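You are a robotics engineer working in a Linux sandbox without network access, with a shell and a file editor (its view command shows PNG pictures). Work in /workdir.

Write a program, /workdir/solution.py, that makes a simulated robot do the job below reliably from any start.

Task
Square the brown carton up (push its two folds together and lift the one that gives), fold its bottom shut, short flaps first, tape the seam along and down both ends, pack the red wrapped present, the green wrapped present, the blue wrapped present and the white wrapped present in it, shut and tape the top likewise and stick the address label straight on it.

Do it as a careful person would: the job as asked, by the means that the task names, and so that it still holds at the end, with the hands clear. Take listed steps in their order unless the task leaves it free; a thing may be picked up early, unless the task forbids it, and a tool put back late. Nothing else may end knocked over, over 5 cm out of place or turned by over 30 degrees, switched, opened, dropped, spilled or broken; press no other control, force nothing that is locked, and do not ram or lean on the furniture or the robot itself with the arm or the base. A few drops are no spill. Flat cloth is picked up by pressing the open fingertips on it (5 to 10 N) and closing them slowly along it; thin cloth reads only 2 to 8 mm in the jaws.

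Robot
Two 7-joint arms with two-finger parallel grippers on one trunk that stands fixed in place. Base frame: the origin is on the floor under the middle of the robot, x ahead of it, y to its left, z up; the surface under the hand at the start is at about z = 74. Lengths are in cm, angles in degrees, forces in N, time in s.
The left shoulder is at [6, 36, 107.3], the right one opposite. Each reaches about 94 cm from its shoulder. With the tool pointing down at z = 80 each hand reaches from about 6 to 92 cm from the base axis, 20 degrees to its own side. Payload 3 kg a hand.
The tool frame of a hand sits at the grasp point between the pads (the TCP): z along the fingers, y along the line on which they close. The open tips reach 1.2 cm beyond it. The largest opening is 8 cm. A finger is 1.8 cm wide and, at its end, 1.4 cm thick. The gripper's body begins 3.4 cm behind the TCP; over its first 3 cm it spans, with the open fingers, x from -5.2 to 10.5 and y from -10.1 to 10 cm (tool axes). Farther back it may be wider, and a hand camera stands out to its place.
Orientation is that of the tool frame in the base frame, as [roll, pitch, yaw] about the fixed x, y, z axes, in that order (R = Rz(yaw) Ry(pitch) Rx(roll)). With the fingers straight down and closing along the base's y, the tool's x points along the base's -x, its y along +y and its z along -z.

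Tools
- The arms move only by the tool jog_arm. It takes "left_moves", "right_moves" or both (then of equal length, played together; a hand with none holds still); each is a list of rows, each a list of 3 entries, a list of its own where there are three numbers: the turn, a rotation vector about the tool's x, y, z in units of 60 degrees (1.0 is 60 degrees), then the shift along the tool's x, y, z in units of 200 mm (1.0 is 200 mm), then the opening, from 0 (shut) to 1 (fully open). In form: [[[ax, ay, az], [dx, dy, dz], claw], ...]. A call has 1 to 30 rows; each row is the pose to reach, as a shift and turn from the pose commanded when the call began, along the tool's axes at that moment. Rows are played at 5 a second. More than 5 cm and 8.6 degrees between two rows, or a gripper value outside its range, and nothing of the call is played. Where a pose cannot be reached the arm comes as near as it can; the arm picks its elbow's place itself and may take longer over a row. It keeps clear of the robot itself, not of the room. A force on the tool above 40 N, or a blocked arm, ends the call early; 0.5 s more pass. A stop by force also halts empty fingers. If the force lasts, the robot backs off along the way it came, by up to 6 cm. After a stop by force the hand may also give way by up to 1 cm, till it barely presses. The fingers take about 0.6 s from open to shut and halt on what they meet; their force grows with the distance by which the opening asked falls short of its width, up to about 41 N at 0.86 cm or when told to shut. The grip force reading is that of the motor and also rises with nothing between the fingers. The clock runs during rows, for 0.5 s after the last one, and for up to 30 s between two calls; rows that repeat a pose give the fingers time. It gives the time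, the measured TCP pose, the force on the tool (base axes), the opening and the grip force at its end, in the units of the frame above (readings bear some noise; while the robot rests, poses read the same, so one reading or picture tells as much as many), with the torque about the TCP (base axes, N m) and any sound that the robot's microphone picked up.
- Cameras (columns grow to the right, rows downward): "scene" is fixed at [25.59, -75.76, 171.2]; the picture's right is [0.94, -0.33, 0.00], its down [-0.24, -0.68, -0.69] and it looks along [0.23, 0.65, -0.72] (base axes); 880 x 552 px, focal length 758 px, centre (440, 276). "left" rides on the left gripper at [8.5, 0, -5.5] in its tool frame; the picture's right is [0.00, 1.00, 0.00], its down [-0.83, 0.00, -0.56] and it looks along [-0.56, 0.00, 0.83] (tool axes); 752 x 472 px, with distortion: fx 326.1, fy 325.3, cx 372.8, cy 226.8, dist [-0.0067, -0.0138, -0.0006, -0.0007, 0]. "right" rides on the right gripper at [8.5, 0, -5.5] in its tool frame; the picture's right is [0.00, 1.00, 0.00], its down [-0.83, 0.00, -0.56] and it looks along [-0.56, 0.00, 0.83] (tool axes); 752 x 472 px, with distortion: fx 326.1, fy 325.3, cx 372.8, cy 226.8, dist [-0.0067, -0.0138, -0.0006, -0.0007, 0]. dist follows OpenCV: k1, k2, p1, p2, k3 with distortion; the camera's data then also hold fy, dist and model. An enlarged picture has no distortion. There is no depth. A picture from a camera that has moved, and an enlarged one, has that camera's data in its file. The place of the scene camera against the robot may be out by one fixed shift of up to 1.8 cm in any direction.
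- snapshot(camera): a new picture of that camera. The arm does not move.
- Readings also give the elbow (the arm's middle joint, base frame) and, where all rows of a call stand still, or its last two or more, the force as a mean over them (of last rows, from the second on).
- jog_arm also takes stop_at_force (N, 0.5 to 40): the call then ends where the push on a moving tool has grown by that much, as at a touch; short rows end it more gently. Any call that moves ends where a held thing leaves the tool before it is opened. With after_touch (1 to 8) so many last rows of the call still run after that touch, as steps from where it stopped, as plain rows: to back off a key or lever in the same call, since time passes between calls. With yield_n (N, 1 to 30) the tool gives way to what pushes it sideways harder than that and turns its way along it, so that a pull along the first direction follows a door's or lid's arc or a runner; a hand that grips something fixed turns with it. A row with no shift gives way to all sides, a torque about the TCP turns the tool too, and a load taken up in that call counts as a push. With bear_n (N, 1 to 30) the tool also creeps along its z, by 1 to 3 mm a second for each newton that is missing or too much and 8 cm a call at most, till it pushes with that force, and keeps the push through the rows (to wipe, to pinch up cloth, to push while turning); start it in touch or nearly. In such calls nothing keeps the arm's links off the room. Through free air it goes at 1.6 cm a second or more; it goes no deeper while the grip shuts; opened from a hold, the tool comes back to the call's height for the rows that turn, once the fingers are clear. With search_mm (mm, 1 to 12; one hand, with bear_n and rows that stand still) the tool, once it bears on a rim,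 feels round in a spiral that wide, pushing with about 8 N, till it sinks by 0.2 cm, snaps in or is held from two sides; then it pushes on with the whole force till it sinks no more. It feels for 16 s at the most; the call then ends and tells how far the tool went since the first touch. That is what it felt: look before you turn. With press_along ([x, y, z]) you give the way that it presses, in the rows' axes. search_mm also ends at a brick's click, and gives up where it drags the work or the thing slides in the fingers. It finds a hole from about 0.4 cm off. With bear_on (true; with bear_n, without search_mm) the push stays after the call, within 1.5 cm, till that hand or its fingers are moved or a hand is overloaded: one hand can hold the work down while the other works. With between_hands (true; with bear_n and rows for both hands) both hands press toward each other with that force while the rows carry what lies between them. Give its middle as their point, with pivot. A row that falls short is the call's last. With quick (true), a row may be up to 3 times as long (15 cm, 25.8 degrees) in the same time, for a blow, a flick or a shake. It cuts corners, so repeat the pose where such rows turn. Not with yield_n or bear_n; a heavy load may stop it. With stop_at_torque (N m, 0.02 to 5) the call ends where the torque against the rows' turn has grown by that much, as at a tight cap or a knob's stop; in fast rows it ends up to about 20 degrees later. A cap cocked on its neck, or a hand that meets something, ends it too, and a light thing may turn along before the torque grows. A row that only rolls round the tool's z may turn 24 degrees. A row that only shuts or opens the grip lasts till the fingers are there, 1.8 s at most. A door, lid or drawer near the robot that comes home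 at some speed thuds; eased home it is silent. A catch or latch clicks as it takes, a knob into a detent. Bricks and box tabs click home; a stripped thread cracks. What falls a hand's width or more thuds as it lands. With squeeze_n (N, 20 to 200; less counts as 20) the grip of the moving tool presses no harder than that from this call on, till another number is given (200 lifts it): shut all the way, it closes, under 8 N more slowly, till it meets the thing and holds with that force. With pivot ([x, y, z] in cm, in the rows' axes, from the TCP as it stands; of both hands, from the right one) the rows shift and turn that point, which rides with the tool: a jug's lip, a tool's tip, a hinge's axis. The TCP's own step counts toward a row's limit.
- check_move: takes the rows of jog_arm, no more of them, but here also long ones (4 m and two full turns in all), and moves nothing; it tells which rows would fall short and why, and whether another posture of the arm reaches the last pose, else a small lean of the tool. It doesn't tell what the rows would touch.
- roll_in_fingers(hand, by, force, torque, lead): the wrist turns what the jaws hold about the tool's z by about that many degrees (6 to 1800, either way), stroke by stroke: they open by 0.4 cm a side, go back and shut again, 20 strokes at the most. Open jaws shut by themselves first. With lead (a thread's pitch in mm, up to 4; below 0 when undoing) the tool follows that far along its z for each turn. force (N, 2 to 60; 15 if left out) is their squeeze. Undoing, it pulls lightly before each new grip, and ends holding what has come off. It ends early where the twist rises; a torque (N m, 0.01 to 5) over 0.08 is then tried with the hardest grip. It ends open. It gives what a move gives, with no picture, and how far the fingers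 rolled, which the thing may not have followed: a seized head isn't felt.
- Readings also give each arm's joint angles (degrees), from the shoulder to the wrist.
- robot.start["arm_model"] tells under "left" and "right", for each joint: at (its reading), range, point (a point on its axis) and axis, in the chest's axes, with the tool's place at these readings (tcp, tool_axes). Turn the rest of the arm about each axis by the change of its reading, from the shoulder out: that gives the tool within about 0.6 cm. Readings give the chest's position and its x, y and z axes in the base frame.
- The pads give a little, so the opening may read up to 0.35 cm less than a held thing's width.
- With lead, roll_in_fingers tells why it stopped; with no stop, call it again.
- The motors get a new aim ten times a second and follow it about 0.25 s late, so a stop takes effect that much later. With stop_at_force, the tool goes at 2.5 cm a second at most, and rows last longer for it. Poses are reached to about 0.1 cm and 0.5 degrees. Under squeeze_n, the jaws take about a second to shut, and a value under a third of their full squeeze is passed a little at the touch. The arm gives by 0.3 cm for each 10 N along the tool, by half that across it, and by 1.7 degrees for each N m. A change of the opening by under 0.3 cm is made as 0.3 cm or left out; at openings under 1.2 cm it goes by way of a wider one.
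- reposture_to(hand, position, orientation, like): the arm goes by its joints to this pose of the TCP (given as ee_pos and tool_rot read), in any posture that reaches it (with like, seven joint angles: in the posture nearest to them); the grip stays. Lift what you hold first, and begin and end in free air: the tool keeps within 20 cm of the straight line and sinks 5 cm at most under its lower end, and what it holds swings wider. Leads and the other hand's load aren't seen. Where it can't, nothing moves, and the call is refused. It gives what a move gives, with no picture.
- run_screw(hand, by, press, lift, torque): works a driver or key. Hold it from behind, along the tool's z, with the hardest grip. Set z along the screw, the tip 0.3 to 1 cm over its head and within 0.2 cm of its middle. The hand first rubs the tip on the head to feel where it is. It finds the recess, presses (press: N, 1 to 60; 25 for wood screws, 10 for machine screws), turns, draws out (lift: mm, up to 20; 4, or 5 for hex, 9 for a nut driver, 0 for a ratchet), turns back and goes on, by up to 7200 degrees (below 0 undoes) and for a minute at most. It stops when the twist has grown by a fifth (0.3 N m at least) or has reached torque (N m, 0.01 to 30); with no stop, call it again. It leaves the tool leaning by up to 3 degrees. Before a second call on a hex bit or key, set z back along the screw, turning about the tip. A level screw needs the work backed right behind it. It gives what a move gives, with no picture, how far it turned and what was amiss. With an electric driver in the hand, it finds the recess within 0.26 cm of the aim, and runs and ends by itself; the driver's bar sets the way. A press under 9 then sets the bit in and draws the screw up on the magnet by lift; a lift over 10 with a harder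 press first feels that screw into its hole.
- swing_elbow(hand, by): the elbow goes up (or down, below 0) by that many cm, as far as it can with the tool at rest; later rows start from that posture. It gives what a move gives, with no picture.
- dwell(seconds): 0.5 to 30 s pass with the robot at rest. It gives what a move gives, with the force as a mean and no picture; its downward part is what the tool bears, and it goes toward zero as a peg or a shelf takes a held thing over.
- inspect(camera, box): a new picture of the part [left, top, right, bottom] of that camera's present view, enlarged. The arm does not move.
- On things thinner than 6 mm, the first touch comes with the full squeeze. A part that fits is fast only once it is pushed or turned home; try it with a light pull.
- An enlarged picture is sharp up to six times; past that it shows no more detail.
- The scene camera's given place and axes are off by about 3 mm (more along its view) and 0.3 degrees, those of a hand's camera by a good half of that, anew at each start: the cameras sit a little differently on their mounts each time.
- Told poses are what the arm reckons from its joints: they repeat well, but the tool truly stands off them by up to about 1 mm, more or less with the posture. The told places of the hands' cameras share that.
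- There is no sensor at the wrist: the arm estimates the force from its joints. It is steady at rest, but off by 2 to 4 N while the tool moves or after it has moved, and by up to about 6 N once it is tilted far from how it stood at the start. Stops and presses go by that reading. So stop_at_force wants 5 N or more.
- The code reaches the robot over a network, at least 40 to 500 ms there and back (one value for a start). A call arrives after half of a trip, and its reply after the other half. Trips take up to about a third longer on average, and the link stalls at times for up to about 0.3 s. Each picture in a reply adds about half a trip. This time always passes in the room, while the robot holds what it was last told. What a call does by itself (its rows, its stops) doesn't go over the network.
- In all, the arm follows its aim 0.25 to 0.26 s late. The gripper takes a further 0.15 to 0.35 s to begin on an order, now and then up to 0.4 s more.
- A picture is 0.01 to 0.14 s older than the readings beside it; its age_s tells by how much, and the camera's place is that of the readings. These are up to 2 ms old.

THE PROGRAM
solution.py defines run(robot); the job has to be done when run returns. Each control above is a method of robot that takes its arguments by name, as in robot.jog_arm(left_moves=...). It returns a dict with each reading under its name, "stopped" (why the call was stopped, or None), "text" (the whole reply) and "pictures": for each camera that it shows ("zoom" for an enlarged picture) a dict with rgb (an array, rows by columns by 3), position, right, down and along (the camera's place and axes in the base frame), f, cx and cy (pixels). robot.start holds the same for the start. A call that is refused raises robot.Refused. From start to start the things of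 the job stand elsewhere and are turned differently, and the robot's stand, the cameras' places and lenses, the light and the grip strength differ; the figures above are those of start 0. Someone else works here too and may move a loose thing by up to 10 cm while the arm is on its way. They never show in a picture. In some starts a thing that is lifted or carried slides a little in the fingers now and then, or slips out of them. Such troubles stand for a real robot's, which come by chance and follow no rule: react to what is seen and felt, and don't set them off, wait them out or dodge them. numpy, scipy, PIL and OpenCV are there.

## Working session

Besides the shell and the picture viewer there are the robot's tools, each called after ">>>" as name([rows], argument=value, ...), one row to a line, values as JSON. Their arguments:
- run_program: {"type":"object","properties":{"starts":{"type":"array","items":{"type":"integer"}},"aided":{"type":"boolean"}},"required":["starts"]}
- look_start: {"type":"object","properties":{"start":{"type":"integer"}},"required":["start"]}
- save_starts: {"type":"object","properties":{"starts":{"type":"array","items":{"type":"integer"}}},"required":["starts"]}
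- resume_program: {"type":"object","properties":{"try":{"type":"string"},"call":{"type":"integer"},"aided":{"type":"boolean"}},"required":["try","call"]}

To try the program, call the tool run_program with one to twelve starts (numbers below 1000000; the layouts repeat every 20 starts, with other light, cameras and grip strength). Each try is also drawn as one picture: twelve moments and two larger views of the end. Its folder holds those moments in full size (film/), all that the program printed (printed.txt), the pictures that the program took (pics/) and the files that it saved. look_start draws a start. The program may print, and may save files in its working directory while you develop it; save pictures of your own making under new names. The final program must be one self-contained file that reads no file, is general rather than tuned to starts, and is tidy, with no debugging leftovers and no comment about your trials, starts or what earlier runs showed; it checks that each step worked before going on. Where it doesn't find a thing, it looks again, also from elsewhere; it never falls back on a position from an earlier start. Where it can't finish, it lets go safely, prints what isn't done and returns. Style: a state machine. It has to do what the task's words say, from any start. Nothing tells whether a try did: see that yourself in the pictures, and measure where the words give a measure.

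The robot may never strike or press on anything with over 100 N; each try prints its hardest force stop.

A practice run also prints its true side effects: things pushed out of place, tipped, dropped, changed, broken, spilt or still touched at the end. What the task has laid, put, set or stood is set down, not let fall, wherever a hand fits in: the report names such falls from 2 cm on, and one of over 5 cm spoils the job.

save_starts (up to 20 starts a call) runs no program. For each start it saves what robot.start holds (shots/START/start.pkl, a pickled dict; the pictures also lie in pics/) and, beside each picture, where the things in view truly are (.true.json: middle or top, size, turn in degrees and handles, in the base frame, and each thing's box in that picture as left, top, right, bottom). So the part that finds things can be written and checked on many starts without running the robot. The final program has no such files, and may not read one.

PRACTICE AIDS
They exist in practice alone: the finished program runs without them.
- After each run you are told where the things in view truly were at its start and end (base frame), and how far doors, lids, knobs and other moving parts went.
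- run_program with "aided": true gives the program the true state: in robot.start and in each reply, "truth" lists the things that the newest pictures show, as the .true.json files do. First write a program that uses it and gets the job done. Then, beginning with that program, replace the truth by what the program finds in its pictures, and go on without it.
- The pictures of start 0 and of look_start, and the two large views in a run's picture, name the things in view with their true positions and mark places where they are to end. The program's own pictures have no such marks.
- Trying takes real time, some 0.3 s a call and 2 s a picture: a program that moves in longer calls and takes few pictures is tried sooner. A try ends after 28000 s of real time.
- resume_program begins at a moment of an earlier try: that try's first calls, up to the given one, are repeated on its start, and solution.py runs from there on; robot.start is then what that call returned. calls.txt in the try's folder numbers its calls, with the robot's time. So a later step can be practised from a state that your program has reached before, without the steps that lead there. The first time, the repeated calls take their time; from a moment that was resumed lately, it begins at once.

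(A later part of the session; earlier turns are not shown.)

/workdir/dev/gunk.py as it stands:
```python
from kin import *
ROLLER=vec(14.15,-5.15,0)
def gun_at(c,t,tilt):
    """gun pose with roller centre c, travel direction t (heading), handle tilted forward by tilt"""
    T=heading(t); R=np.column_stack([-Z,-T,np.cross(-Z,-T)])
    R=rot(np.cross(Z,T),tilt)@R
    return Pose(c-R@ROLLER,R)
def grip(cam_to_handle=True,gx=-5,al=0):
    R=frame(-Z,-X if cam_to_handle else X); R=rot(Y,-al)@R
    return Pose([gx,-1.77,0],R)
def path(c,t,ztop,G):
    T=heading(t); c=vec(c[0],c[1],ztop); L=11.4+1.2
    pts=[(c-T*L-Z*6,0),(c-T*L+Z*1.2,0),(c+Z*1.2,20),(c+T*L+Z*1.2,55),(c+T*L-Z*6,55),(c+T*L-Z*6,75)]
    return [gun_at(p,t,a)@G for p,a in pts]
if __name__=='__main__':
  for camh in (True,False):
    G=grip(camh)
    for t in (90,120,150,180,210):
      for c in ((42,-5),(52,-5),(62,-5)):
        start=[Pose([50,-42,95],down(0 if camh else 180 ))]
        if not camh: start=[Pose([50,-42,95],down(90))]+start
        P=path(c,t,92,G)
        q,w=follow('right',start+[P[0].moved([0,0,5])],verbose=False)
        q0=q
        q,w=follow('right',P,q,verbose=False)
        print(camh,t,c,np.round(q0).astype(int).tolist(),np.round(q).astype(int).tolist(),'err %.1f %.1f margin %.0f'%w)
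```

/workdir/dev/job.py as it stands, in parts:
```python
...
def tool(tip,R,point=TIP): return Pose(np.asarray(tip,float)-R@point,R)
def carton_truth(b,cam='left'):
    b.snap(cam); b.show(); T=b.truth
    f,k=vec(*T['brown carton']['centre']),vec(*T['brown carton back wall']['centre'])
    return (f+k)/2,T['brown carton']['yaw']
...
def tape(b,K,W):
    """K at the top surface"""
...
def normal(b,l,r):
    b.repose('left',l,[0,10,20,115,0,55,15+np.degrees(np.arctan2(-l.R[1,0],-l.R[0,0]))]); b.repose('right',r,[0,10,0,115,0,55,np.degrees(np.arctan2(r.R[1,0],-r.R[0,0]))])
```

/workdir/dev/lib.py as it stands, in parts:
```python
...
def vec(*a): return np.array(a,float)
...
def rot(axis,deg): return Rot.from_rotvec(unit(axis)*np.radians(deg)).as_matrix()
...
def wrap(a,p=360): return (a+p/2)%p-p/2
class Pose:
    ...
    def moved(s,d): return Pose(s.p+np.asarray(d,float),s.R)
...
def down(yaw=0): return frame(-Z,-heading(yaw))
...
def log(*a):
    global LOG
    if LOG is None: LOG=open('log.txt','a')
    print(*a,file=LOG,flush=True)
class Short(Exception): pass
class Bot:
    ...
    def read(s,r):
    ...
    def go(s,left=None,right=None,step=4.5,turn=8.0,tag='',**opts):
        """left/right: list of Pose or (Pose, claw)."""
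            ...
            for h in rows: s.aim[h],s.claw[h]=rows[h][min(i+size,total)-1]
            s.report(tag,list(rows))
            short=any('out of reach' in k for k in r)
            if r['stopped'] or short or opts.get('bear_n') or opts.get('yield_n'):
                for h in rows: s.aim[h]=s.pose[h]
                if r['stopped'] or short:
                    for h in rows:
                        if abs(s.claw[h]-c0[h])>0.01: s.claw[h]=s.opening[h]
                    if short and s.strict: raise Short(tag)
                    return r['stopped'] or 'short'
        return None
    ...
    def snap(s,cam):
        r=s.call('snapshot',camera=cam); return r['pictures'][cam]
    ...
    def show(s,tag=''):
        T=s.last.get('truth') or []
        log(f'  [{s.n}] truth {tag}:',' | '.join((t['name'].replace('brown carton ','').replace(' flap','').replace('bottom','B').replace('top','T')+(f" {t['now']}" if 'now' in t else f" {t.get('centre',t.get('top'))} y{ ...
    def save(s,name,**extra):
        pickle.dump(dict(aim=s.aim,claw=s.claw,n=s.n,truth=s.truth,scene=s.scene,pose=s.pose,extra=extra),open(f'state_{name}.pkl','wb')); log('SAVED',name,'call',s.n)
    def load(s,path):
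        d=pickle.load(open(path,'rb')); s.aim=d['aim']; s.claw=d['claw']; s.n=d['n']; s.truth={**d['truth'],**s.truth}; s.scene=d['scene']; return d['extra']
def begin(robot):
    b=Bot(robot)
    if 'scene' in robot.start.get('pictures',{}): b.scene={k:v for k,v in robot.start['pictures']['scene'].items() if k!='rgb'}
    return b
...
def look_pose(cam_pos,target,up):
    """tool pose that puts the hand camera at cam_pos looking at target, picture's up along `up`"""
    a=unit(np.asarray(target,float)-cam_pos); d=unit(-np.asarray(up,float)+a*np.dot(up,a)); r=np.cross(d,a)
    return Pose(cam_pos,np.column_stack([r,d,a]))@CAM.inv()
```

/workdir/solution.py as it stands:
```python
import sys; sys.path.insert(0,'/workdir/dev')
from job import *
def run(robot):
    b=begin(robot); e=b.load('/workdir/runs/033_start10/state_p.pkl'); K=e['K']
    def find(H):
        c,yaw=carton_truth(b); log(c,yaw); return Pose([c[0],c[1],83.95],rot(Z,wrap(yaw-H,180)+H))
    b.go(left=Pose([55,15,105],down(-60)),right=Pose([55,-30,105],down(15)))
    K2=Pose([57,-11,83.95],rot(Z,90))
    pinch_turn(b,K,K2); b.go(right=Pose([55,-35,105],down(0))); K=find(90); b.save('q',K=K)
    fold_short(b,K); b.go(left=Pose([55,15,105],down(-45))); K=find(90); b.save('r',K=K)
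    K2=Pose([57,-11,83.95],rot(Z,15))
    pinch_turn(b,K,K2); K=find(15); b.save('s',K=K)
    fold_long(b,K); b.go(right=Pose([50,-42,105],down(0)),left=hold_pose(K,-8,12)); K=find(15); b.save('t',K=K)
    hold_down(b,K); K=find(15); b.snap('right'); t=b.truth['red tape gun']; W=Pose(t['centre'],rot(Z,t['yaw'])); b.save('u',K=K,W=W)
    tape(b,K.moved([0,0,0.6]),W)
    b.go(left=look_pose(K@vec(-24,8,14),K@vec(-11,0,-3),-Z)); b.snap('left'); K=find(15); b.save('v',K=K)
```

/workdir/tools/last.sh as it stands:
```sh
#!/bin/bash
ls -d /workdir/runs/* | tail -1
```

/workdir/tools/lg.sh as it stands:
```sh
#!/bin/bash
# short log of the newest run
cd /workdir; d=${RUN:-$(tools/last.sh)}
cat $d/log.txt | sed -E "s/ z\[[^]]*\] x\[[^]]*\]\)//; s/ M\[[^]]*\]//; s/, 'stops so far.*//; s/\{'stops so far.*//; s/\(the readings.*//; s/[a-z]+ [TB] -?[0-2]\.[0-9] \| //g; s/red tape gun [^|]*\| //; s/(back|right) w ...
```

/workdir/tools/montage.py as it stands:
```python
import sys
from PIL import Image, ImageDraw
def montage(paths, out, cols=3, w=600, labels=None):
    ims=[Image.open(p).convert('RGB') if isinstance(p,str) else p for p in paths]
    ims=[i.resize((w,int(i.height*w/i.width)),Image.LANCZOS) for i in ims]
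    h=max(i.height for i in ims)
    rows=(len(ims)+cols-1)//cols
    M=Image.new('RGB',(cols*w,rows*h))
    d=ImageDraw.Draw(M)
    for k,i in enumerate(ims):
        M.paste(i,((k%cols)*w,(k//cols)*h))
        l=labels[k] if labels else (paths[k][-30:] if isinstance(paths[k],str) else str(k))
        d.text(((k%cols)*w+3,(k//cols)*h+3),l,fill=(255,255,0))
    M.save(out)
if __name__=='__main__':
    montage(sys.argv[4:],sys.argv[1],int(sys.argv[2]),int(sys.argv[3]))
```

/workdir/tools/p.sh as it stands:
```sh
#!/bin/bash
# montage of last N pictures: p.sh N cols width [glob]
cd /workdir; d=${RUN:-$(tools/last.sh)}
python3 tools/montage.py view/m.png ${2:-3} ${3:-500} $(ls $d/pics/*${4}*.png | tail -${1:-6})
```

```bash
cd /workdir; W=250 tools/lg.sh | sed -E 's/left wall [0-9.]* \| //; s/[a-z]+ B [0-9.]* \| //g' | grep -v grip | head -95
```

```text
    l P([55.05,15.18,104.88] err [0.05,0.18,-0.12] 1.1 F[-0.7,-0.2,1.6] o0.0 g18.8 q[-30,-2,52,124,3,57,-40]
    r P([54.97,-30.08,105.05] err [-0.03,-0.08,0.05] 0.2 F[1.5,0.8,-0.1] o0.0 g23.8 q[7,-8,0,131,0,57,-8]
    r P([58.34,-16.89,89.85] err [-0.02,-0.02,-0.0] 0.4 F[1.3,0.9,0.4] o4.02 g0.0 q[14,16,6,126,-3,39,8]
    r P([58.34,-16.9,89.86] err [-0.02,-0.03,0.01] 0.2 F[1.9,0.1,-0.4] o0.31 g34.5 q[14,16,6,126,-3,39,8]
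    r P([64.71,-11.07,90.48] err [0.01,-0.07,0.03] 0.2 F[0.2,-2.2,-2.2] o0.31 g34.2 q[9,28,16,107,-10,47,-60]
    r P([64.73,-11.0,89.89] err [0.03,0.0,0.04] 0.2 F[2.4,-0.3,0.1] o0.31 g34.2 q[9,28,16,107,-10,46,-60]
    r P([64.74,-11.0,89.89] err [0.04,0.0,0.04] 0.2 F[2.3,-0.1,0.7] o4.02 g0.1 q[9,28,16,107,-10,46,-60]
    r P([64.64,-11.01,97.88] err [-0.06,-0.01,0.03] 0.2 F[2.5,0.2,-1.3] o4.02 g0.0 q[8,22,17,104,-8,55,-62]
    r P([54.92,-35.02,105.04] err [-0.08,-0.02,0.04] 0.3 F[2.0,1.8,-0.6] o4.02 g0.0 q[-3,-9,4,132,1,57,1]
  [253] truth : front T 7.5 | C [49.4,-11.2,79.2] y90.0 t90
[ 57.05 -10.95  79.25] 90.0
SAVED q call 253
    l P([53.38,4.87,96.94] err [0.03,0.13,0.01] 0.6 F[-3.0,-0.9,0.9] o0.0 g18.0 q[-26,12,56,131,43,32,-8]
    r P([53.33,-26.67,97.03] err [-0.02,-0.03,0.1] 0.3 F[0.7,-0.5,-0.8] o0.0 g26.5 q[1,-1,1,138,46,52,-31]
    l P([53.35,4.28,88.96] err [0.0,0.04,0.03] 0.7 F[-2.7,1.3,0.1] o0.0 g18.4 q[-21,26,52,132,38,19,-10]
    r P([53.3,-26.16,88.97] err [-0.05,-0.02,0.04] 0.3 F[1.7,-1.1,0.3] o0.0 g26.3 q[2,9,2,139,54,44,-40]
  [256] truth start: front T 7.5 | C [49.4,-11.2,79.2] y90.0 t90
#257 t=417.4  {'stopped': 'stopped in row 8 (left hand): the force on the tool passed its limit at 49 N 
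    l P([54.05,1.84,88.72] err [0.7,3.16,0.91] 0.7 F[-2.4,6.8,1.2] o0.0 g18.0 q[-15,28,49,129,36,17,-6]
    r P([53.69,-23.9,88.72] err [0.34,-3.32,0.91] 1.4 F[-0.7,-9.4,0.6] o0.0 g26.2 q[4,10,4,138,56,41,-38]
  [258] truth 45: front T 7.5 | C [49.9,-11.1,79.3] y89.0 t90
#259 t=419.2  {'stopped': 'stopped in row 5 (left hand): the force on the tool passed its limit at 48 N 
    l P([54.3,1.85,88.74] err [0.95,5.92,4.66] 1.7 F[-2.8,9.6,0.0] o0.0 g0.1 q[-15,28,48,129,36,17,-5]
    r P([53.75,-23.92,88.74] err [0.4,-6.09,4.66] 2.0 F[1.1,-9.1,-2.2] o0.0 g26.4 q[4,10,4,138,57,41,-38]
  [260] truth 120: front T 7.5 | C [50.1,-11.1,79.3] y89.0 t90
#261 t=420.7  {'stopped': 'stopped in row 3 (left hand): the force on the tool passed its limit at 53 N 
    l P([54.61,1.8,88.73] err [1.26,2.5,0.9] 2.3 F[-4.3,8.8,3.8] o0.0 g0.0 q[-14,28,48,128,36,16,-4]
    r P([53.9,-23.98,88.73] err [0.55,-2.78,0.9] 2.4 F[-0.6,-8.8,-0.3] o0.0 g25.7 q[4,10,4,138,57,40,-38]
    l P([53.75,1.68,96.78] err [0.4,0.94,-0.15] 1.0 F[-1.6,29.5,-2.6] o0.0 g0.0 q[-19,15,52,129,39,29,-1]
    r P([53.55,-23.57,96.84] err [0.2,-0.93,-0.09] 0.9 F[3.2,-31.7,-3.6] o0.0 g25.9 q[3,-1,3,138,48,49,-28]
#263 t=424.1  {'heard': 'thud'
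    l P([54.95,14.68,104.99] err [-0.05,-0.32,-0.01] 0.3 F[0.1,0.4,0.3] o0.0 g0.0 q[-21,-2,44,123,1,58,-22]
  [264] truth : front T 6.3 | C [46.7,-7.8,79.2] y90.0 t90
[54.4  -7.45 79.25] 90.0
SAVED r call 264
    r P([62.07,-7.0,89.71] err [-0.03,0.45,-0.14] 0.3 F[1.8,-1.0,1.1] o3.98 g0.1 q[18,27,10,109,-6,45,-59]
    r P([62.06,-7.08,89.78] err [-0.04,0.37,-0.07] 0.4 F[2.0,0.8,-0.3] o0.35 g33.5 q[18,27,10,109,-6,45,-59]
    r P([58.96,-18.08,90.36] err [-0.03,0.36,-0.09] 0.3 F[2.2,0.0,-2.8] o0.31 g34.1 q[21,16,-2,125,1,39,3]
    r P([58.94,-18.06,89.8] err [-0.05,0.38,-0.05] 0.1 F[0.9,-2.0,0.7] o0.31 g33.5 q[21,16,-2,125,1,38,3]
    r P([58.94,-18.05,89.81] err [-0.05,0.39,-0.04] 0.1 F[1.2,-0.5,0.5] o4.02 g0.0 q[21,16,-2,125,1,39,3]
    r P([58.93,-18.08,97.81] err [-0.06,0.36,-0.04] 0.2 F[1.9,-0.7,-0.5] o4.02 g0.0 q[21,8,-2,123,0,49,3]
  [271] truth : front T 6.3 | C [54.3,-3.4,79.2] y15.0 t90
[ 56.55 -10.75  79.25] 15.0
SAVED s call 271
    l P([55.37,-7.23,96.11] err [-0.14,-0.34,-0.04] 0.1 F[-1.2,-0.2,0.7] o8.0 g0.0 q[3,33,45,100,-27,59,-18]
    r P([58.73,-18.6,96.14] err [-0.02,0.37,-0.11] 0.4 F[1.8,-1.4,-0.2] o0.0 g26.3 q[7,11,6,123,31,52,-114]
    l P([55.34,-7.25,91.13] err [-0.17,-0.36,-0.02] 0.1 F[-0.6,0.8,-1.0] o8.0 g0.0 q[5,37,42,101,-30,54,-16]
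    r P([58.71,-18.58,93.67] err [-0.04,0.39,-0.08] 0.2 F[0.8,-1.7,-0.2] o0.0 g26.7 q[7,13,6,124,32,50,-115]
    l P([55.33,-7.19,85.35] err [-0.18,-0.3,-0.1] 0.1 F[-2.2,-0.3,1.8] o8.0 g0.2 q[7,43,39,101,-34,49,-13]
#275 t=443.6  {'stopped': 'stopped in row 4 (right hand): the force on the tool changed by as much as was asked; the commanded pose now l'
    r P([58.74,-18.62,93.12] err [-0.01,0.35,1.07] 0.2 F[1.9,-0.3,2.2] o0.0 g26.3 q[6,14,6,124,32,49,-115]
r 7.8733190962984
    r P([57.12,-12.94,88.87] err [-0.03,0.07,0.08] 0.3 F[1.3,-1.0,3.7] o0.0 g26.9 q[-3,25,14,120,60,61,-138]
  [277] truth first: back T 53.7 | front T 5.9 | C [53.6,-1.5,79.3] y16.0 t90
    l P([54.09,-2.88,93.68] err [-0.26,-0.35,-0.07] 0.3 F[-2.4,1.9,0.3] o4.49 g0.1 q[-19,29,56,126,-18,20,-30]
    r P([57.03,-12.34,86.84] err [0.01,0.17,0.18] 0.4 F[-1.3,1.3,5.5] o0.0 g26.3 q[-3,28,15,119,60,59,-140]
    l P([54.2,-2.84,92.0] err [-0.15,-0.31,-0.05] 0.4 F[-3.2,-1.1,1.3] o0.0 g26.4 q[-17,31,53,126,-19,18,-30]
r 6.8000000000000025
    l P([55.8,-8.79,89.07] err [-0.15,-0.3,0.28] 1.3 F[-4.0,-0.9,6.1] o0.0 g26.6 q[-16,55,53,122,-27,-14,-38]
  [281] truth second: back T 79.0 | C [53.6,-1.5,79.2] y16.0 t90
#282 t=458.4  {'stopped': 'stopped in row 6 (left hand): the force on the tool passed its limit at 46 N 
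    l P([56.26,-9.29,88.47] err [0.17,-0.25,2.34] 4.8 F[-2.8,-1.0,-0.1] o0.0 g0.1 q[-12,52,50,121,-25,-12,-36]
    r P([57.1,-12.29,86.92] err [0.09,0.17,0.79] 0.5 F[3.7,-0.3,1.8] o0.0 g26.9 q[-3,28,15,119,61,59,-140]
  [283] truth both: back T 77.4 | front T 5.6 | C [53.6,-1.5,79.3] y16.0 t90
    l P([54.25,-2.73,96.02] err [-0.14,-0.04,-0.13] 0.9 F[-2.0,-1.9,0.9] o0.0 g0.0 q[-35,42,67,132,-27,0,-32]
    r P([58.63,-18.85,96.0] err [-0.08,-0.04,-0.15] 0.6 F[1.8,-0.7,-2.3] o0.0 g26.4 q[-4,15,11,120,48,64,-127]
  [285] truth rest: back T 28.2 | front T -7.3 | C [53.6,-1.3,79.2] y15.0 t90
    l P([49.07,-12.72,97.44] err [-0.17,-0.01,0.05] 1.0 F[-3.0,0.9,1.0] o5.03 g0.0 q[80,22,-30,110,-10,42,74]
    r P([49.93,-42.1,105.02] err [-0.07,-0.1,0.02] 0.2 F[1.3,0.3,-1.6] o0.0 g26.1 q[-20,-17,12,140,4,57,-11]
  [287] truth : back T 28.2 | front T -7.3 | C [53.6,-1.3,79.2] y15.0 t90
[55.95 -8.65 79.25] 15.0
SAVED t call 287
    l P([48.46,-10.71,95.45] err [-0.18,-0.1,0.06] 1.1 F[-1.1,-0.9,-0.7] o7.22 g0.1 q[80,21,-31,115,-11,38,75]
    l P([48.53,-10.64,91.1] err [-0.11,-0.03,0.09] 1.3 F[-1.0,1.9,3.6] o7.92 g0.0 q[78,26,-30,116,-10,33,75]
#290 t=470.6  {'stopped': 'stopped in row 11 (left hand): the force on the tool passed its limit at 52 N 
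    l P([48.43,-11.05,88.93] err [-0.21,-0.44,3.19] 2.3 F[-2.0,-0.3,3.3] o3.2 g0.0 q[77,29,-27,114,-8,35,74]
  [291] truth held: back T 66.7 | front T -4.4 | C [53.1,-2.9,79.2] y21.0 t90
  [292] truth : back T 66.7 | front T -4.4 | C [53.1,-2.9,79.2] y21.0 t90
[ 56.05 -10.    79.25] 21.0
SAVED u call 293
    r P([58.61,-45.71,88.99] err [-0.03,-0.08,0.09] 0.5 F[0.0,0.0,-0.4] o5.97 g0.1 q[-21,14,10,130,-5,36,-16]
    r P([58.55,-45.78,76.93] err [-0.09,-0.15,0.03] 0.5 F[1.4,-0.8,-0.2] o5.97 g0.2 q[-18,31,6,128,-10,22,-12]
    r P([58.52,-45.77,76.95] err [-0.12,-0.14,0.05] 0.3 F[0.3,-0.7,-0.6] o2.18 g33.8 q[-18,30,7,128,-10,22,-13]
    r P([58.55,-45.65,104.96] err [-0.09,-0.02,0.06] 0.7 F[2.0,-0.2,-5.2] o2.18 g34.0 q[-20,-1,10,123,-1,59,-19]
    r P([72.79,-3.66,111.53] err [0.05,-0.07,-0.17] 0.3 F[2.2,-1.5,-7.2] o2.18 g33.7 q[-6,50,26,66,68,92,68]
    r P([72.27,-3.84,98.49] err [-0.01,-0.07,-0.21] 0.4 F[1.9,-0.2,-5.6] o2.18 g34.2 q[-5,59,24,67,66,90,58]
   roller [13.88 -0.15 -5.19]
#300 t=487.9  {'heard': 'rip'
    r P([70.36,-4.5,98.65] err [0.04,0.02,-0.05] 1.4 F[5.6,1.6,-8.0] o2.18 g33.7 q[-7,55,24,75,66,90,54]
   roller [12.4  -0.11 -5.12]
    r P([70.4,-4.49,103.28] err [0.08,0.03,-0.12] 1.1 F[4.4,-0.8,-10.2] o2.22 g34.2 q[-8,50,25,76,67,90,57]
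   roller [12.35 -0.09 -0.48]
    r P([61.21,-8.12,104.42] err [0.14,-0.05,-0.03] 2.3 F[8.8,0.6,-7.2] o2.5 g34.1 q[-15,33,26,103,70,91,46]
   roller [ 2.86 -0.26  0.6 ]
    l P([48.44,-10.94,94.85] err [0.01,0.11,-0.08] 0.6 F[0.1,0.9,-0.6] o3.2 g0.1 q[78,22,-29,113,-11,41,74]
```

View /workdir/runs/034_start10/film.png

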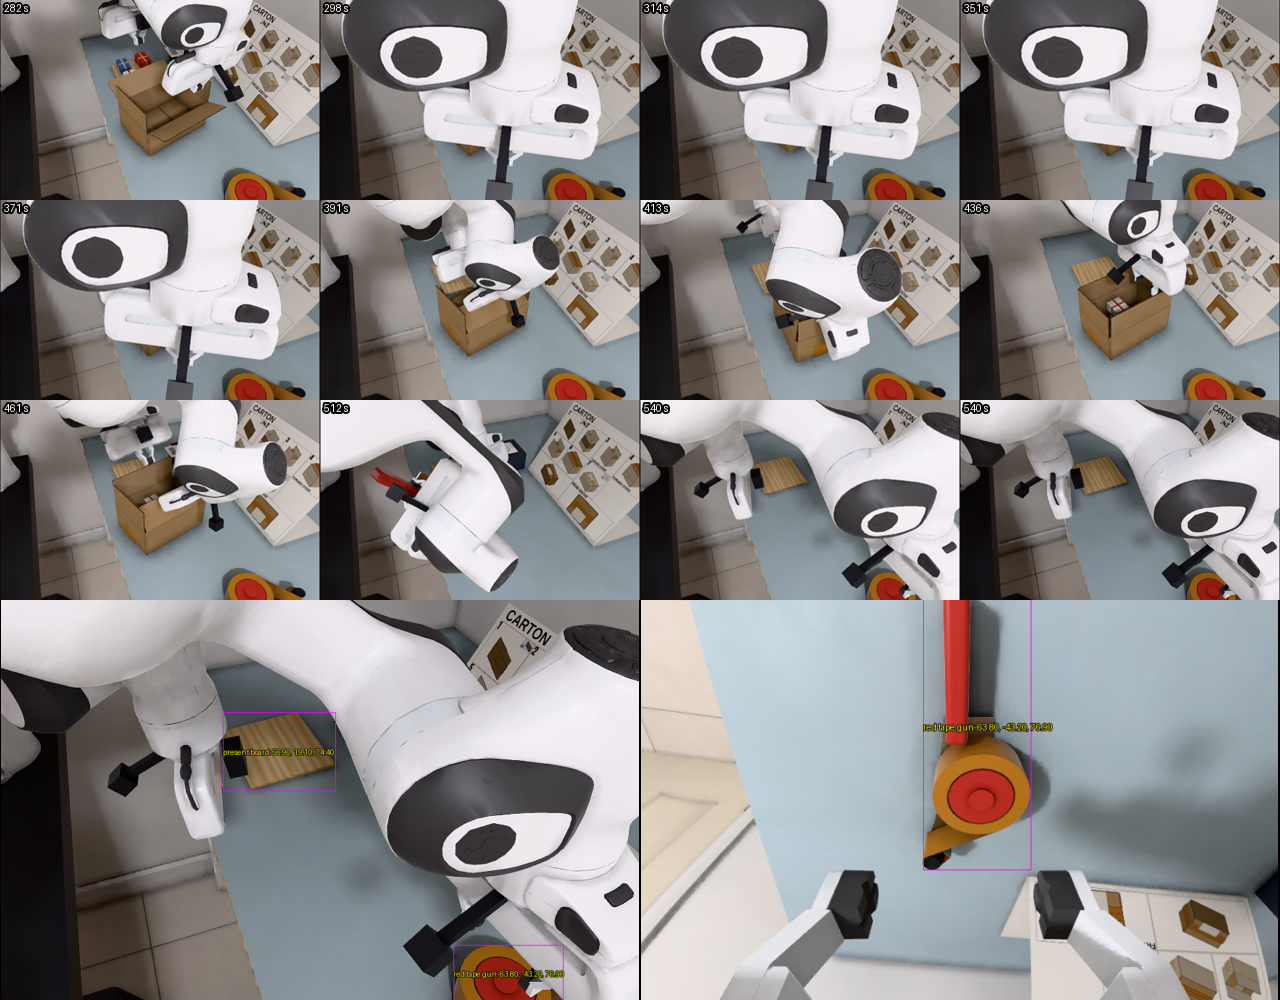

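```bash
cd /workdir
python3 - <<'EOF'
s=open('dev/lib.py').read()
s=s.replace("if short and s.strict: raise Short(tag)","if s.strict and (short or 'passed its limit' in str(r['stopped'])): raise Short(tag)")
open('dev/lib.py','w').write(s)
EOF
cat >> dev/job.py <<'EOF'
def nudge(b,K,angles=(-3,)):
    def both(f,*a,**k): return b.go(**{h:[f(K,e,*x) for x in a] for h,e in (('left',1),('right',-1))},**k)
    both(long_pose,(-5,12,25),(2.8,12,15)); both(long_pose,(2.8,6,12),step=2)
    for a in angles:
        both(splay_pose,(a,),step=0.5); both(long_pose,(2.8,6,12)); b.snap('left'); b.show(f'nudge {a}')
    both(long_pose,(2.8,12,15))
EOF
python3 - <<'EOF'
s=open('/workdir/solution.py').read()
s=s.replace("    b.go(left=Pose([55,15,105],down(-60)),right=Pose([55,-30,105],down(15)))\n","    nudge(b,K,(-3,-12,-20)); b.go(left=Pose([55,15,105],down(-60)),right=Pose([55,-30,105],down(15)))\n    normal(b,b.aim['left'],b.aim['right'])\n")
open('/workdir/solution.py','w').write(s)
EOF
```

```text
(no output)
```

>>> resume_program(try="033_start10", call=244, aided=true)

```text
start 10: the program crashed; ended at 479 s after 52 calls; force stops 1, the hardest at 42 N; side effects: parcel back top is still touched; parcel front top is still touched; picture: runs/035_start10/film.png
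truly, at the start (base frame, cm): brown carton middle [61.5, -6.0, 74.2], turned -90.0 degrees; wrapped present middle [60.8, 24.4, 76.5], turned -83.0 degrees; brown carton inside top [57.0, -6.0, 81.8], turned -90.0 degrees; wrapped present middle [61.4, 14.4, 76.7], turned -90.0 degrees; wrapped present middle [52.4, 23.8, 76.2], turned -88.0 degrees; wrapped present middle [53.0, 13.8, 76.4], turned -81.0 degrees; address label middle [75.4, 19.5, 81.5], turned -90.0 degrees; brown carton back bottom flap middle [52.6, -21.0, 75.1], turned to 0.0 degrees (shut 90.0, open 0.0); brown carton front bottom flap middle [52.6, -6.0, 74.2], turned to 0.0 degrees (shut 90.0, open 0.0); brown carton right bottom flap middle [53.0, -24.5, 74.4], turned to -0.0 degrees (shut 90.0, open 0.0); brown carton left bottom flap middle [53.0, -2.5, 74.8], turned to 0.0 degrees (shut 90.0, open 0.0); brown carton back wall middle [61.5, -21.0, 75.1], turned to 178.0 degrees (shut 90.0, open 0.0); present board middle [56.9, 19.1, 74.4], turned -86.0 degrees; brown carton right wall middle [61.5, -24.5, 74.4], turned to 2.0 degrees (shut 90.0, open 0.0); brown carton left wall middle [61.5, -2.5, 74.8], turned to 2.0 degrees (shut 90.0, open 0.0); brown carton back top flap middle [70.4, -21.0, 75.1], turned to 0.0 degrees (shut 90.0, open 0.0)
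truly, at the end (base frame, cm): brown carton middle [53.9, -2.1, 79.3], turned 17.0 degrees; wrapped present middle [57.8, -12.5, 79.1], turned -71.0 degrees; wrapped present middle [55.4, -5.8, 79.8], turned -70.0 degrees; address label middle [75.4, 19.5, 81.5], turned -90.0 degrees; brown carton back top flap middle [57.9, -13.0, 84.9], turned to 81.4 degrees (shut 90.0, open 0.0); brown carton front top flap middle [53.8, -1.9, 88.1], turned to -3.6 degrees (shut 90.0, open 0.0); brown carton right top flap middle [63.5, -7.3, 84.0], turned to 89.5 degrees (shut 90.0, open 0.0); brown carton back wall middle [59.0, -16.6, 79.2], turned to 92.2 degrees (shut 90.0, open 0.0); brown carton left top flap middle [49.4, -11.5, 84.0], turned to 88.8 degrees (shut 90.0, open 0.0); brown carton left wall middle [45.8, -12.7, 79.3], turned to 87.8 degrees (shut 90.0, open 0.0); present board middle [56.9, 19.1, 74.4], turned -86.0 degrees; red tape gun middle [63.3, -43.1, 76.9], turned 9.0 degrees; carton leaflet middle [94.5, -8.5, 87.3], turned -90.0 degrees; label feeder middle [78.0, 19.5, 77.7], turned -90.0 degrees
truly, parts that move: brown carton back bottom flap turns from 90 (shut) to 0 (open) degrees: 0 at the start, 0 to 89.9 on the way, 89.9 at the end; brown carton front bottom flap turns from 90 (shut) to 0 (open) degrees: 0 at the start, 0 to 89.9 on the way, 89.9 at the end; brown carton right bottom flap turns from 90 (shut) to 0 (open) degrees: -0 at the start, -0 to -0 on the way, -0 at the end; brown carton left bottom flap turns from 90 (shut) to 0 (open) degrees: 0 at the start, 0 to 89.7 on the way, 89.7 at the end; brown carton back wall turns from 90 (shut) to 0 (open) degrees: 178 at the start, 92.2 to 178 on the way, 92.2 at the end; brown carton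 right wall turns from 90 (shut) to 0 (open) degrees: 2 at the start, 2 to 87.8 on the way, 87.8 at the end; brown carton left wall turns from 90 (shut) to 0 (open) degrees: 2 at the start, 2 to 87.8 on the way, 87.8 at the end; brown carton back top flap turns from 90 (shut) to 0 (open) degrees: 0 at the start, -19.6 to 82.2 on the way, 81.4 at the end
Traceback (most recent call last):
  File "solution.py", line 14, in run
    fold_long(b,K); b.go(right=Pose([50,-42,105],down(0)),left=hold_pose(K,-8,12)); K=find(15); b.save('t',K=K)
    ~~~~~~~~~^^^^^
  File "/workdir/dev/job.py", line 70, in fold_long
    b.go(left=[long_arc(K,1,a,6.2,55) for a in (70,75,80,85,88,90)],right=[long_arc(K,-1,a,6.2,55) for a in (85,85,85,85,88,90)]); b.snap('left'); b.show('both')
    ~~~~^^^^^^^^^^^^^^^^^^^^^^^^^^^^^^^^^^^^^^^^^^^^^^^^^^^^^^^^^^^^^^^^^^^^^^^^^^^^^^^^^^^^^^^^^^^^^^^^^^^^^^^^^^^^^^^^^^^^^^^^^
  File "/workdir/dev/lib.py", line 93, in go
    if s.strict and (short or 'passed its limit' in str(r['stopped'])): raise Short(tag)
                                                                        ^^^^^^^^^^^^^^^^
lib.Short
```

```bash
cd /workdir; W=250 tools/lg.sh | sed -E 's/left wall [0-9.]* \| //; s/[a-z]+ B [0-9.]* \| //g' | grep -E "truth|SAVED|stopped|^\[|^r "; W=250 tools/lg.sh | tail -22; tools/p.sh 4 2 700
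```

```text
  [249] truth nudge -3: back T -5.0 | front T -4.5 | C [54.4,-2.0,79.2] y14.0 t90
  [252] truth nudge -12: back T -7.3 | front T -7.4 | C [54.4,-2.0,79.2] y14.0 t90
  [255] truth nudge -20: back T -7.3 | front T -7.4 | C [54.4,-2.0,79.2] y14.0 t90
  [267] truth : front T -7.4 | C [49.3,-11.3,79.2] y90.0 t90
[ 57.   -11.    79.25] 90.0
SAVED q call 267
  [270] truth start: front T -7.4 | C [49.3,-11.3,79.2] y90.0 t90
  [272] truth 45: front T -7.4 | left T 42.4 | right T 42.3 | C [49.4,-11.2,79.2] y90.0 t90
  [274] truth 120: front T -7.0 | left T 111.6 | right T 111.3 | C [49.4,-11.1,79.2] y90.0 t90
  [278] truth : front T -7.0 | left T 57.2 | right T 57.1 | C [49.4,-11.1,79.2] y90.0 t90
[ 57.1  -10.85  79.25] 90.0
SAVED r call 278
  [285] truth : front T -6.9 | left T 57.1 | right T 57.0 | C [54.7,-3.7,79.2] y15.0 t90
[ 56.95 -11.05  79.25] 15.0
SAVED s call 285
#289 t=464.3  {'stopped': 'stopped in row 6 (right hand): the force on the tool changed by as much as was asked; the commanded pose now l'
r 7.672437281400642
  [291] truth first: back T 54.2 | front T -6.9 | left T 87.5 | right T 88.7 | C [53.9,-2.1,79.2] y17.0 t90
r 6.8000000000000025
  [295] truth second: back T 80.0 | front T -6.5 | left T 88.7 | right T 89.4 | C [53.9,-2.1,79.2] y17.0 t90
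#296 t=479.4  {'stopped': 'stopped in row 6 (left hand): the force on the tool passed its limit at 42 N 
  [285] truth : front T -6.9 | left T 57.1 | right T 57.0 | left wall 87.7 | left B 89.7 | C [54.7,-3.7,79.2] y15.0 t90
[ 56.95 -11.05  79.25] 15.0
SAVED s call 285
    l P([55.95,-7.2,96.17] err [0.04,-0.01,0.02] 0.1 F[-0.2,2.8,-0.8] o8.0 g0.1 q[12,30,34,99,-19,57,-22]
    r P([59.14,-19.3,96.24] err [-0.01,-0.03,-0.01] 0.1 F[1.2,-1.1,-1.4] o0.0 g26.7 q[3,11,8,122,30,52,-113]
    l P([55.89,-7.21,91.06] err [-0.02,-0.02,-0.09] 0.1 F[-1.5,-0.8,0.4] o8.0 g0.1 q[13,34,32,101,-22,52,-21]
    r P([59.14,-19.27,93.73] err [-0.01,-0.0,-0.02] 0.2 F[0.0,0.6,0.0] o0.0 g26.5 q[3,14,9,123,31,50,-115]
    l P([55.93,-7.23,85.56] err [0.02,-0.04,0.11] 0.2 F[-0.4,0.9,3.9] o8.0 g0.1 q[15,39,29,101,-25,46,-19]
#289 t=464.3  {'stopped': 'stopped in row 6 (right hand): the force on the tool changed by as much as was asked; the commanded pose now l'
    r P([59.15,-19.32,92.92] err [-0.0,-0.05,0.87] 0.2 F[2.5,-0.1,0.1] o0.0 g26.2 q[3,14,9,123,31,49,-115]
r 7.672437281400642
    r P([57.6,-13.2,88.94] err [0.05,0.11,0.15] 0.6 F[2.3,-1.8,2.5] o0.0 g26.3 q[-6,26,18,120,58,59,-138]
  [291] truth first: back T 54.2 | front T -6.9 | left T 87.5 | right T 88.7 | left wall 87.8 | left B 89.7 | C [53.9,-2.1,79.2] y17.0 t90
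    l P([54.81,-2.88,93.82] err [0.06,-0.05,0.07] 0.2 F[-3.0,-1.1,-0.4] o4.45 g0.1 q[-8,23,45,125,1,19,-44]
    r P([57.41,-12.62,86.88] err [-0.01,0.19,0.22] 0.4 F[0.2,2.5,6.1] o0.0 g26.4 q[-6,29,18,119,59,58,-139]
    l P([54.74,-2.83,92.08] err [-0.01,0.0,0.03] 0.3 F[-3.2,1.2,0.9] o0.0 g0.1 q[-6,25,44,125,0,17,-44]
r 6.8000000000000025
    l P([56.46,-8.84,89.05] err [0.11,-0.05,0.26] 0.6 F[-4.0,-1.0,3.4] o0.0 g0.1 q[-18,58,59,123,-8,-13,-57]
  [295] truth second: back T 80.0 | front T -6.5 | left T 88.7 | right T 89.4 | left wall 87.8 | left B 89.7 | C [53.9,-2.1,79.2] y17.0 t90
#296 t=479.4  {'stopped': 'stopped in row 6 (left hand): the force on the tool passed its limit at 42 N 
    l P([57.17,-9.08,88.17] err [0.68,0.26,2.04] 5.2 F[-1.2,-1.3,1.0] o0.0 g0.0 q[-12,52,53,121,-5,-12,-55]
    r P([57.55,-12.57,86.57] err [0.14,0.19,0.44] 0.5 F[1.8,-1.0,0.9] o0.0 g26.4 q[-6,29,18,119,59,58,-139]
```

View /workdir/view/m.png

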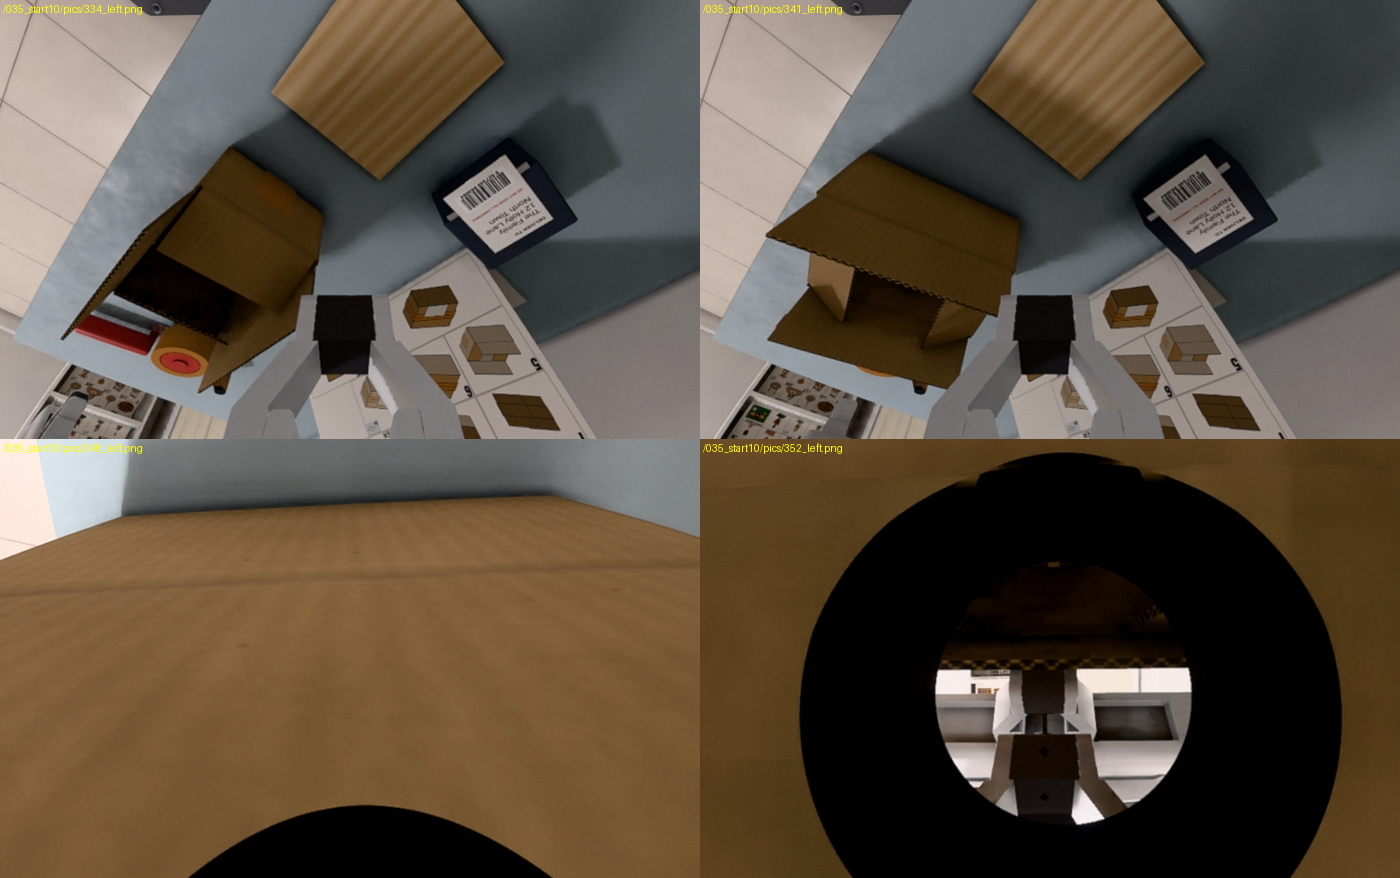

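```bash
cd /workdir; cat >> dev/job.py <<'EOF'
def flap_point(a,r):
    """(inward, up) from the long crease to the outer face of a flap at angle a, r along it"""
    t=np.radians(a); return r*vec(np.sin(t),np.cos(t))+0.2*vec(-np.cos(t),np.sin(t))
def rim_pose(K,a,dz,T=20,u=6.5,r=7.5):
    s,z=flap_point(a,r)
    return (K@tool([u,-7.7+s,0.35+z+dz],rot(X,T)@down(90)),0)
def sweep_pose(K,a,dz=0,out=0,x=-6,r=6.0):
    s,z=flap_point(a,r); c=float(np.interp(a,[0,50,90],[8,7,4.5]))
    return (K@tool([x,7.7-s-c/2+out,0.35+z+dz],rot(Y,-15)@down(0),vec(0.9,0,1.2)),c)
def fold_long2(b,K):
    press=lambda z: (K@tool([0,4,z],down(-90)),8)
    b.go(left=press(11),right=rim_pose(K,0,4)); b.go(left=press(6),right=rim_pose(K,0,1))
    b.go(left=press(-0.3),step=0.8)
    b.go(right=rim_pose(K,0,-0.5),step=0.3)
    b.go(right=[rim_pose(K,a,-0.5) for a in np.linspace(0,36,10)[1:]]); b.snap('left'); b.show('first')
    b.go(left=press(11),step=2.5)
    b.go(left=[sweep_pose(K,0,6,2.5)])
    b.go(right=[rim_pose(K,a,-0.4) for a in np.linspace(36,80,10)[1:]]+[rim_pose(K,80,0,30),rim_pose(K,80,0.2,40),rim_pose(K,85,0.2,40,r=6),rim_pose(K,90,0.3,40,r=5),rim_pose(K,90,-0.1,40,r=5)],step=0.7); b.snap('left'); b.show('anchored')
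    b.go(left=sweep_pose(K,0,0,2.5),step=2)
    b.go(left=[sweep_pose(K,a) for a in np.linspace(0,90,19)]+[sweep_pose(K,90,-0.4)],step=0.8); b.snap('left'); b.show('second')
    b.go(right=[rim_pose(K,90,3,40,r=5),rim_pose(K,90,12,20,r=0)],step=2)
EOF
cat > solution.py <<'EOF'
import sys; sys.path.insert(0,'/workdir/dev')
from job import *
def run(robot):
    b=begin(robot); e=b.load('/workdir/runs/035_start10/state_s.pkl'); K=e['K']
    def find(H):
        c,yaw=carton_truth(b); log(c,yaw); return Pose([c[0],c[1],83.95],rot(Z,wrap(yaw-H,180)+H))
    fold_long2(b,K); b.go(right=Pose([50,-42,105],down(0))); K=find(15)
    b.snap('right'); t=b.truth['red tape gun']; W=Pose(t['centre'],rot(Z,t['yaw'])); b.save('u',K=K,W=W)
    tape(b,K.moved([0,0,0.6]),W)
    b.go(left=look_pose(K@vec(-24,8,14),K@vec(-11,0,-3),-Z)); b.snap('left'); K=find(15); b.save('v',K=K)
EOF
python3 - <<'EOF'
import json,glob,collections
S=collections.defaultdict(set)
for s in range(20):
    for f in glob.glob(f'shots/{s}/pics/*.true.json'):
        d=json.load(open(f))
        for t in (d if isinstance(d,list) else d.get('things',d)):
            S[t['name']].add((tuple(t['size']),tuple(t.get('foot_top_z',()))))
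for k,v in S.items(): print(k,len(v),list(v)[:4])
EOF
```

```text
Traceback (most recent call last):
  File "<stdin>", line 7, in <module>
KeyError: 'size'
```

>>> resume_program(try="035_start10", call=285, aided=true)

```text
start 10: the program crashed; ended at 469 s after 7 calls; force stops 0; side effects: parcel left top is still touched; parcel back top is still touched; picture: runs/036_start10/film.png
truly, at the start (base frame, cm): brown carton middle [61.5, -6.0, 74.2], turned -90.0 degrees; wrapped present middle [60.8, 24.4, 76.5], turned -83.0 degrees; brown carton inside top [57.0, -6.0, 81.8], turned -90.0 degrees; wrapped present middle [61.4, 14.4, 76.7], turned -90.0 degrees; wrapped present middle [52.4, 23.8, 76.2], turned -88.0 degrees; wrapped present middle [53.0, 13.8, 76.4], turned -81.0 degrees; address label middle [75.4, 19.5, 81.5], turned -90.0 degrees; brown carton back bottom flap middle [52.6, -21.0, 75.1], turned to 0.0 degrees (shut 90.0, open 0.0); brown carton front bottom flap middle [52.6, -6.0, 74.2], turned to 0.0 degrees (shut 90.0, open 0.0); brown carton right bottom flap middle [53.0, -24.5, 74.4], turned to -0.0 degrees (shut 90.0, open 0.0); brown carton left bottom flap middle [53.0, -2.5, 74.8], turned to 0.0 degrees (shut 90.0, open 0.0); brown carton back wall middle [61.5, -21.0, 75.1], turned to 178.0 degrees (shut 90.0, open 0.0); present board middle [56.9, 19.1, 74.4], turned -86.0 degrees; brown carton right wall middle [61.5, -24.5, 74.4], turned to 2.0 degrees (shut 90.0, open 0.0); brown carton left wall middle [61.5, -2.5, 74.8], turned to 2.0 degrees (shut 90.0, open 0.0); brown carton back top flap middle [70.4, -21.0, 75.1], turned to 0.0 degrees (shut 90.0, open 0.0)
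truly, at the end (base frame, cm): brown carton middle [54.7, -3.7, 79.3], turned 15.0 degrees; wrapped present middle [56.0, -7.4, 79.8], turned -73.0 degrees; address label middle [75.4, 19.5, 81.5], turned -90.0 degrees; brown carton front top flap middle [54.5, -3.3, 88.1], turned to -6.9 degrees (shut 90.0, open 0.0); brown carton back top flap middle [58.6, -16.1, 87.3], turned to 39.1 degrees (shut 90.0, open 0.0); brown carton right top flap middle [64.1, -9.2, 84.0], turned to 88.3 degrees (shut 90.0, open 0.0); brown carton left top flap middle [49.8, -12.8, 84.1], turned to 87.9 degrees (shut 90.0, open 0.0); brown carton back wall middle [59.2, -18.4, 79.2], turned to 92.3 degrees (shut 90.0, open 0.0); brown carton right wall middle [67.7, -8.1, 79.3], turned to 87.7 degrees (shut 90.0, open 0.0); brown carton left wall middle [46.2, -14.0, 79.3], turned to 87.7 degrees (shut 90.0, open 0.0); present board middle [56.9, 19.1, 74.4], turned -86.0 degrees; carton leaflet middle [94.5, -8.5, 87.3], turned -90.0 degrees; red tape gun middle [63.3, -43.1, 76.9], turned 9.0 degrees; label feeder middle [78.0, 19.5, 77.7], turned -90.0 degrees
truly, parts that move: brown carton back bottom flap turns from 90 (shut) to 0 (open) degrees: 0 at the start, 0 to 89.9 on the way, 89.9 at the end; brown carton front bottom flap turns from 90 (shut) to 0 (open) degrees: 0 at the start, 0 to 89.9 on the way, 89.9 at the end; brown carton right bottom flap turns from 90 (shut) to 0 (open) degrees: -0 at the start, -0 to -0 on the way, -0 at the end; brown carton left bottom flap turns from 90 (shut) to 0 (open) degrees: 0 at the start, 0 to 89.7 on the way, 89.7 at the end; brown carton back wall turns from 90 (shut) to 0 (open) degrees: 178 at the start, 92.3 to 178 on the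 way, 92.3 at the end; brown carton right wall turns from 90 (shut) to 0 (open) degrees: 2 at the start, 2 to 87.7 on the way, 87.7 at the end; brown carton left wall turns from 90 (shut) to 0 (open) degrees: 2 at the start, 2 to 87.8 on the way, 87.7 at the end; brown carton back top flap turns from 90 (shut) to 0 (open) degrees: 0 at the start, -19.6 to 39.1 on the way, 39.1 at the end
Traceback (most recent call last):
  File "solution.py", line 7, in run
    fold_long2(b,K); b.go(right=Pose([50,-42,105],down(0))); K=find(15)
    ~~~~~~~~~~^^^^^
  File "/workdir/dev/job.py", line 177, in fold_long2
    b.go(left=press(11),step=2.5)
    ~~~~^^^^^^^^^^^^^^^^^^^^^^^^^
  File "/workdir/dev/lib.py", line 93, in go
    if s.strict and (short or 'passed its limit' in str(r['stopped'])): raise Short(tag)
                                                                        ^^^^^^^^^^^^^^^^
lib.Short
```

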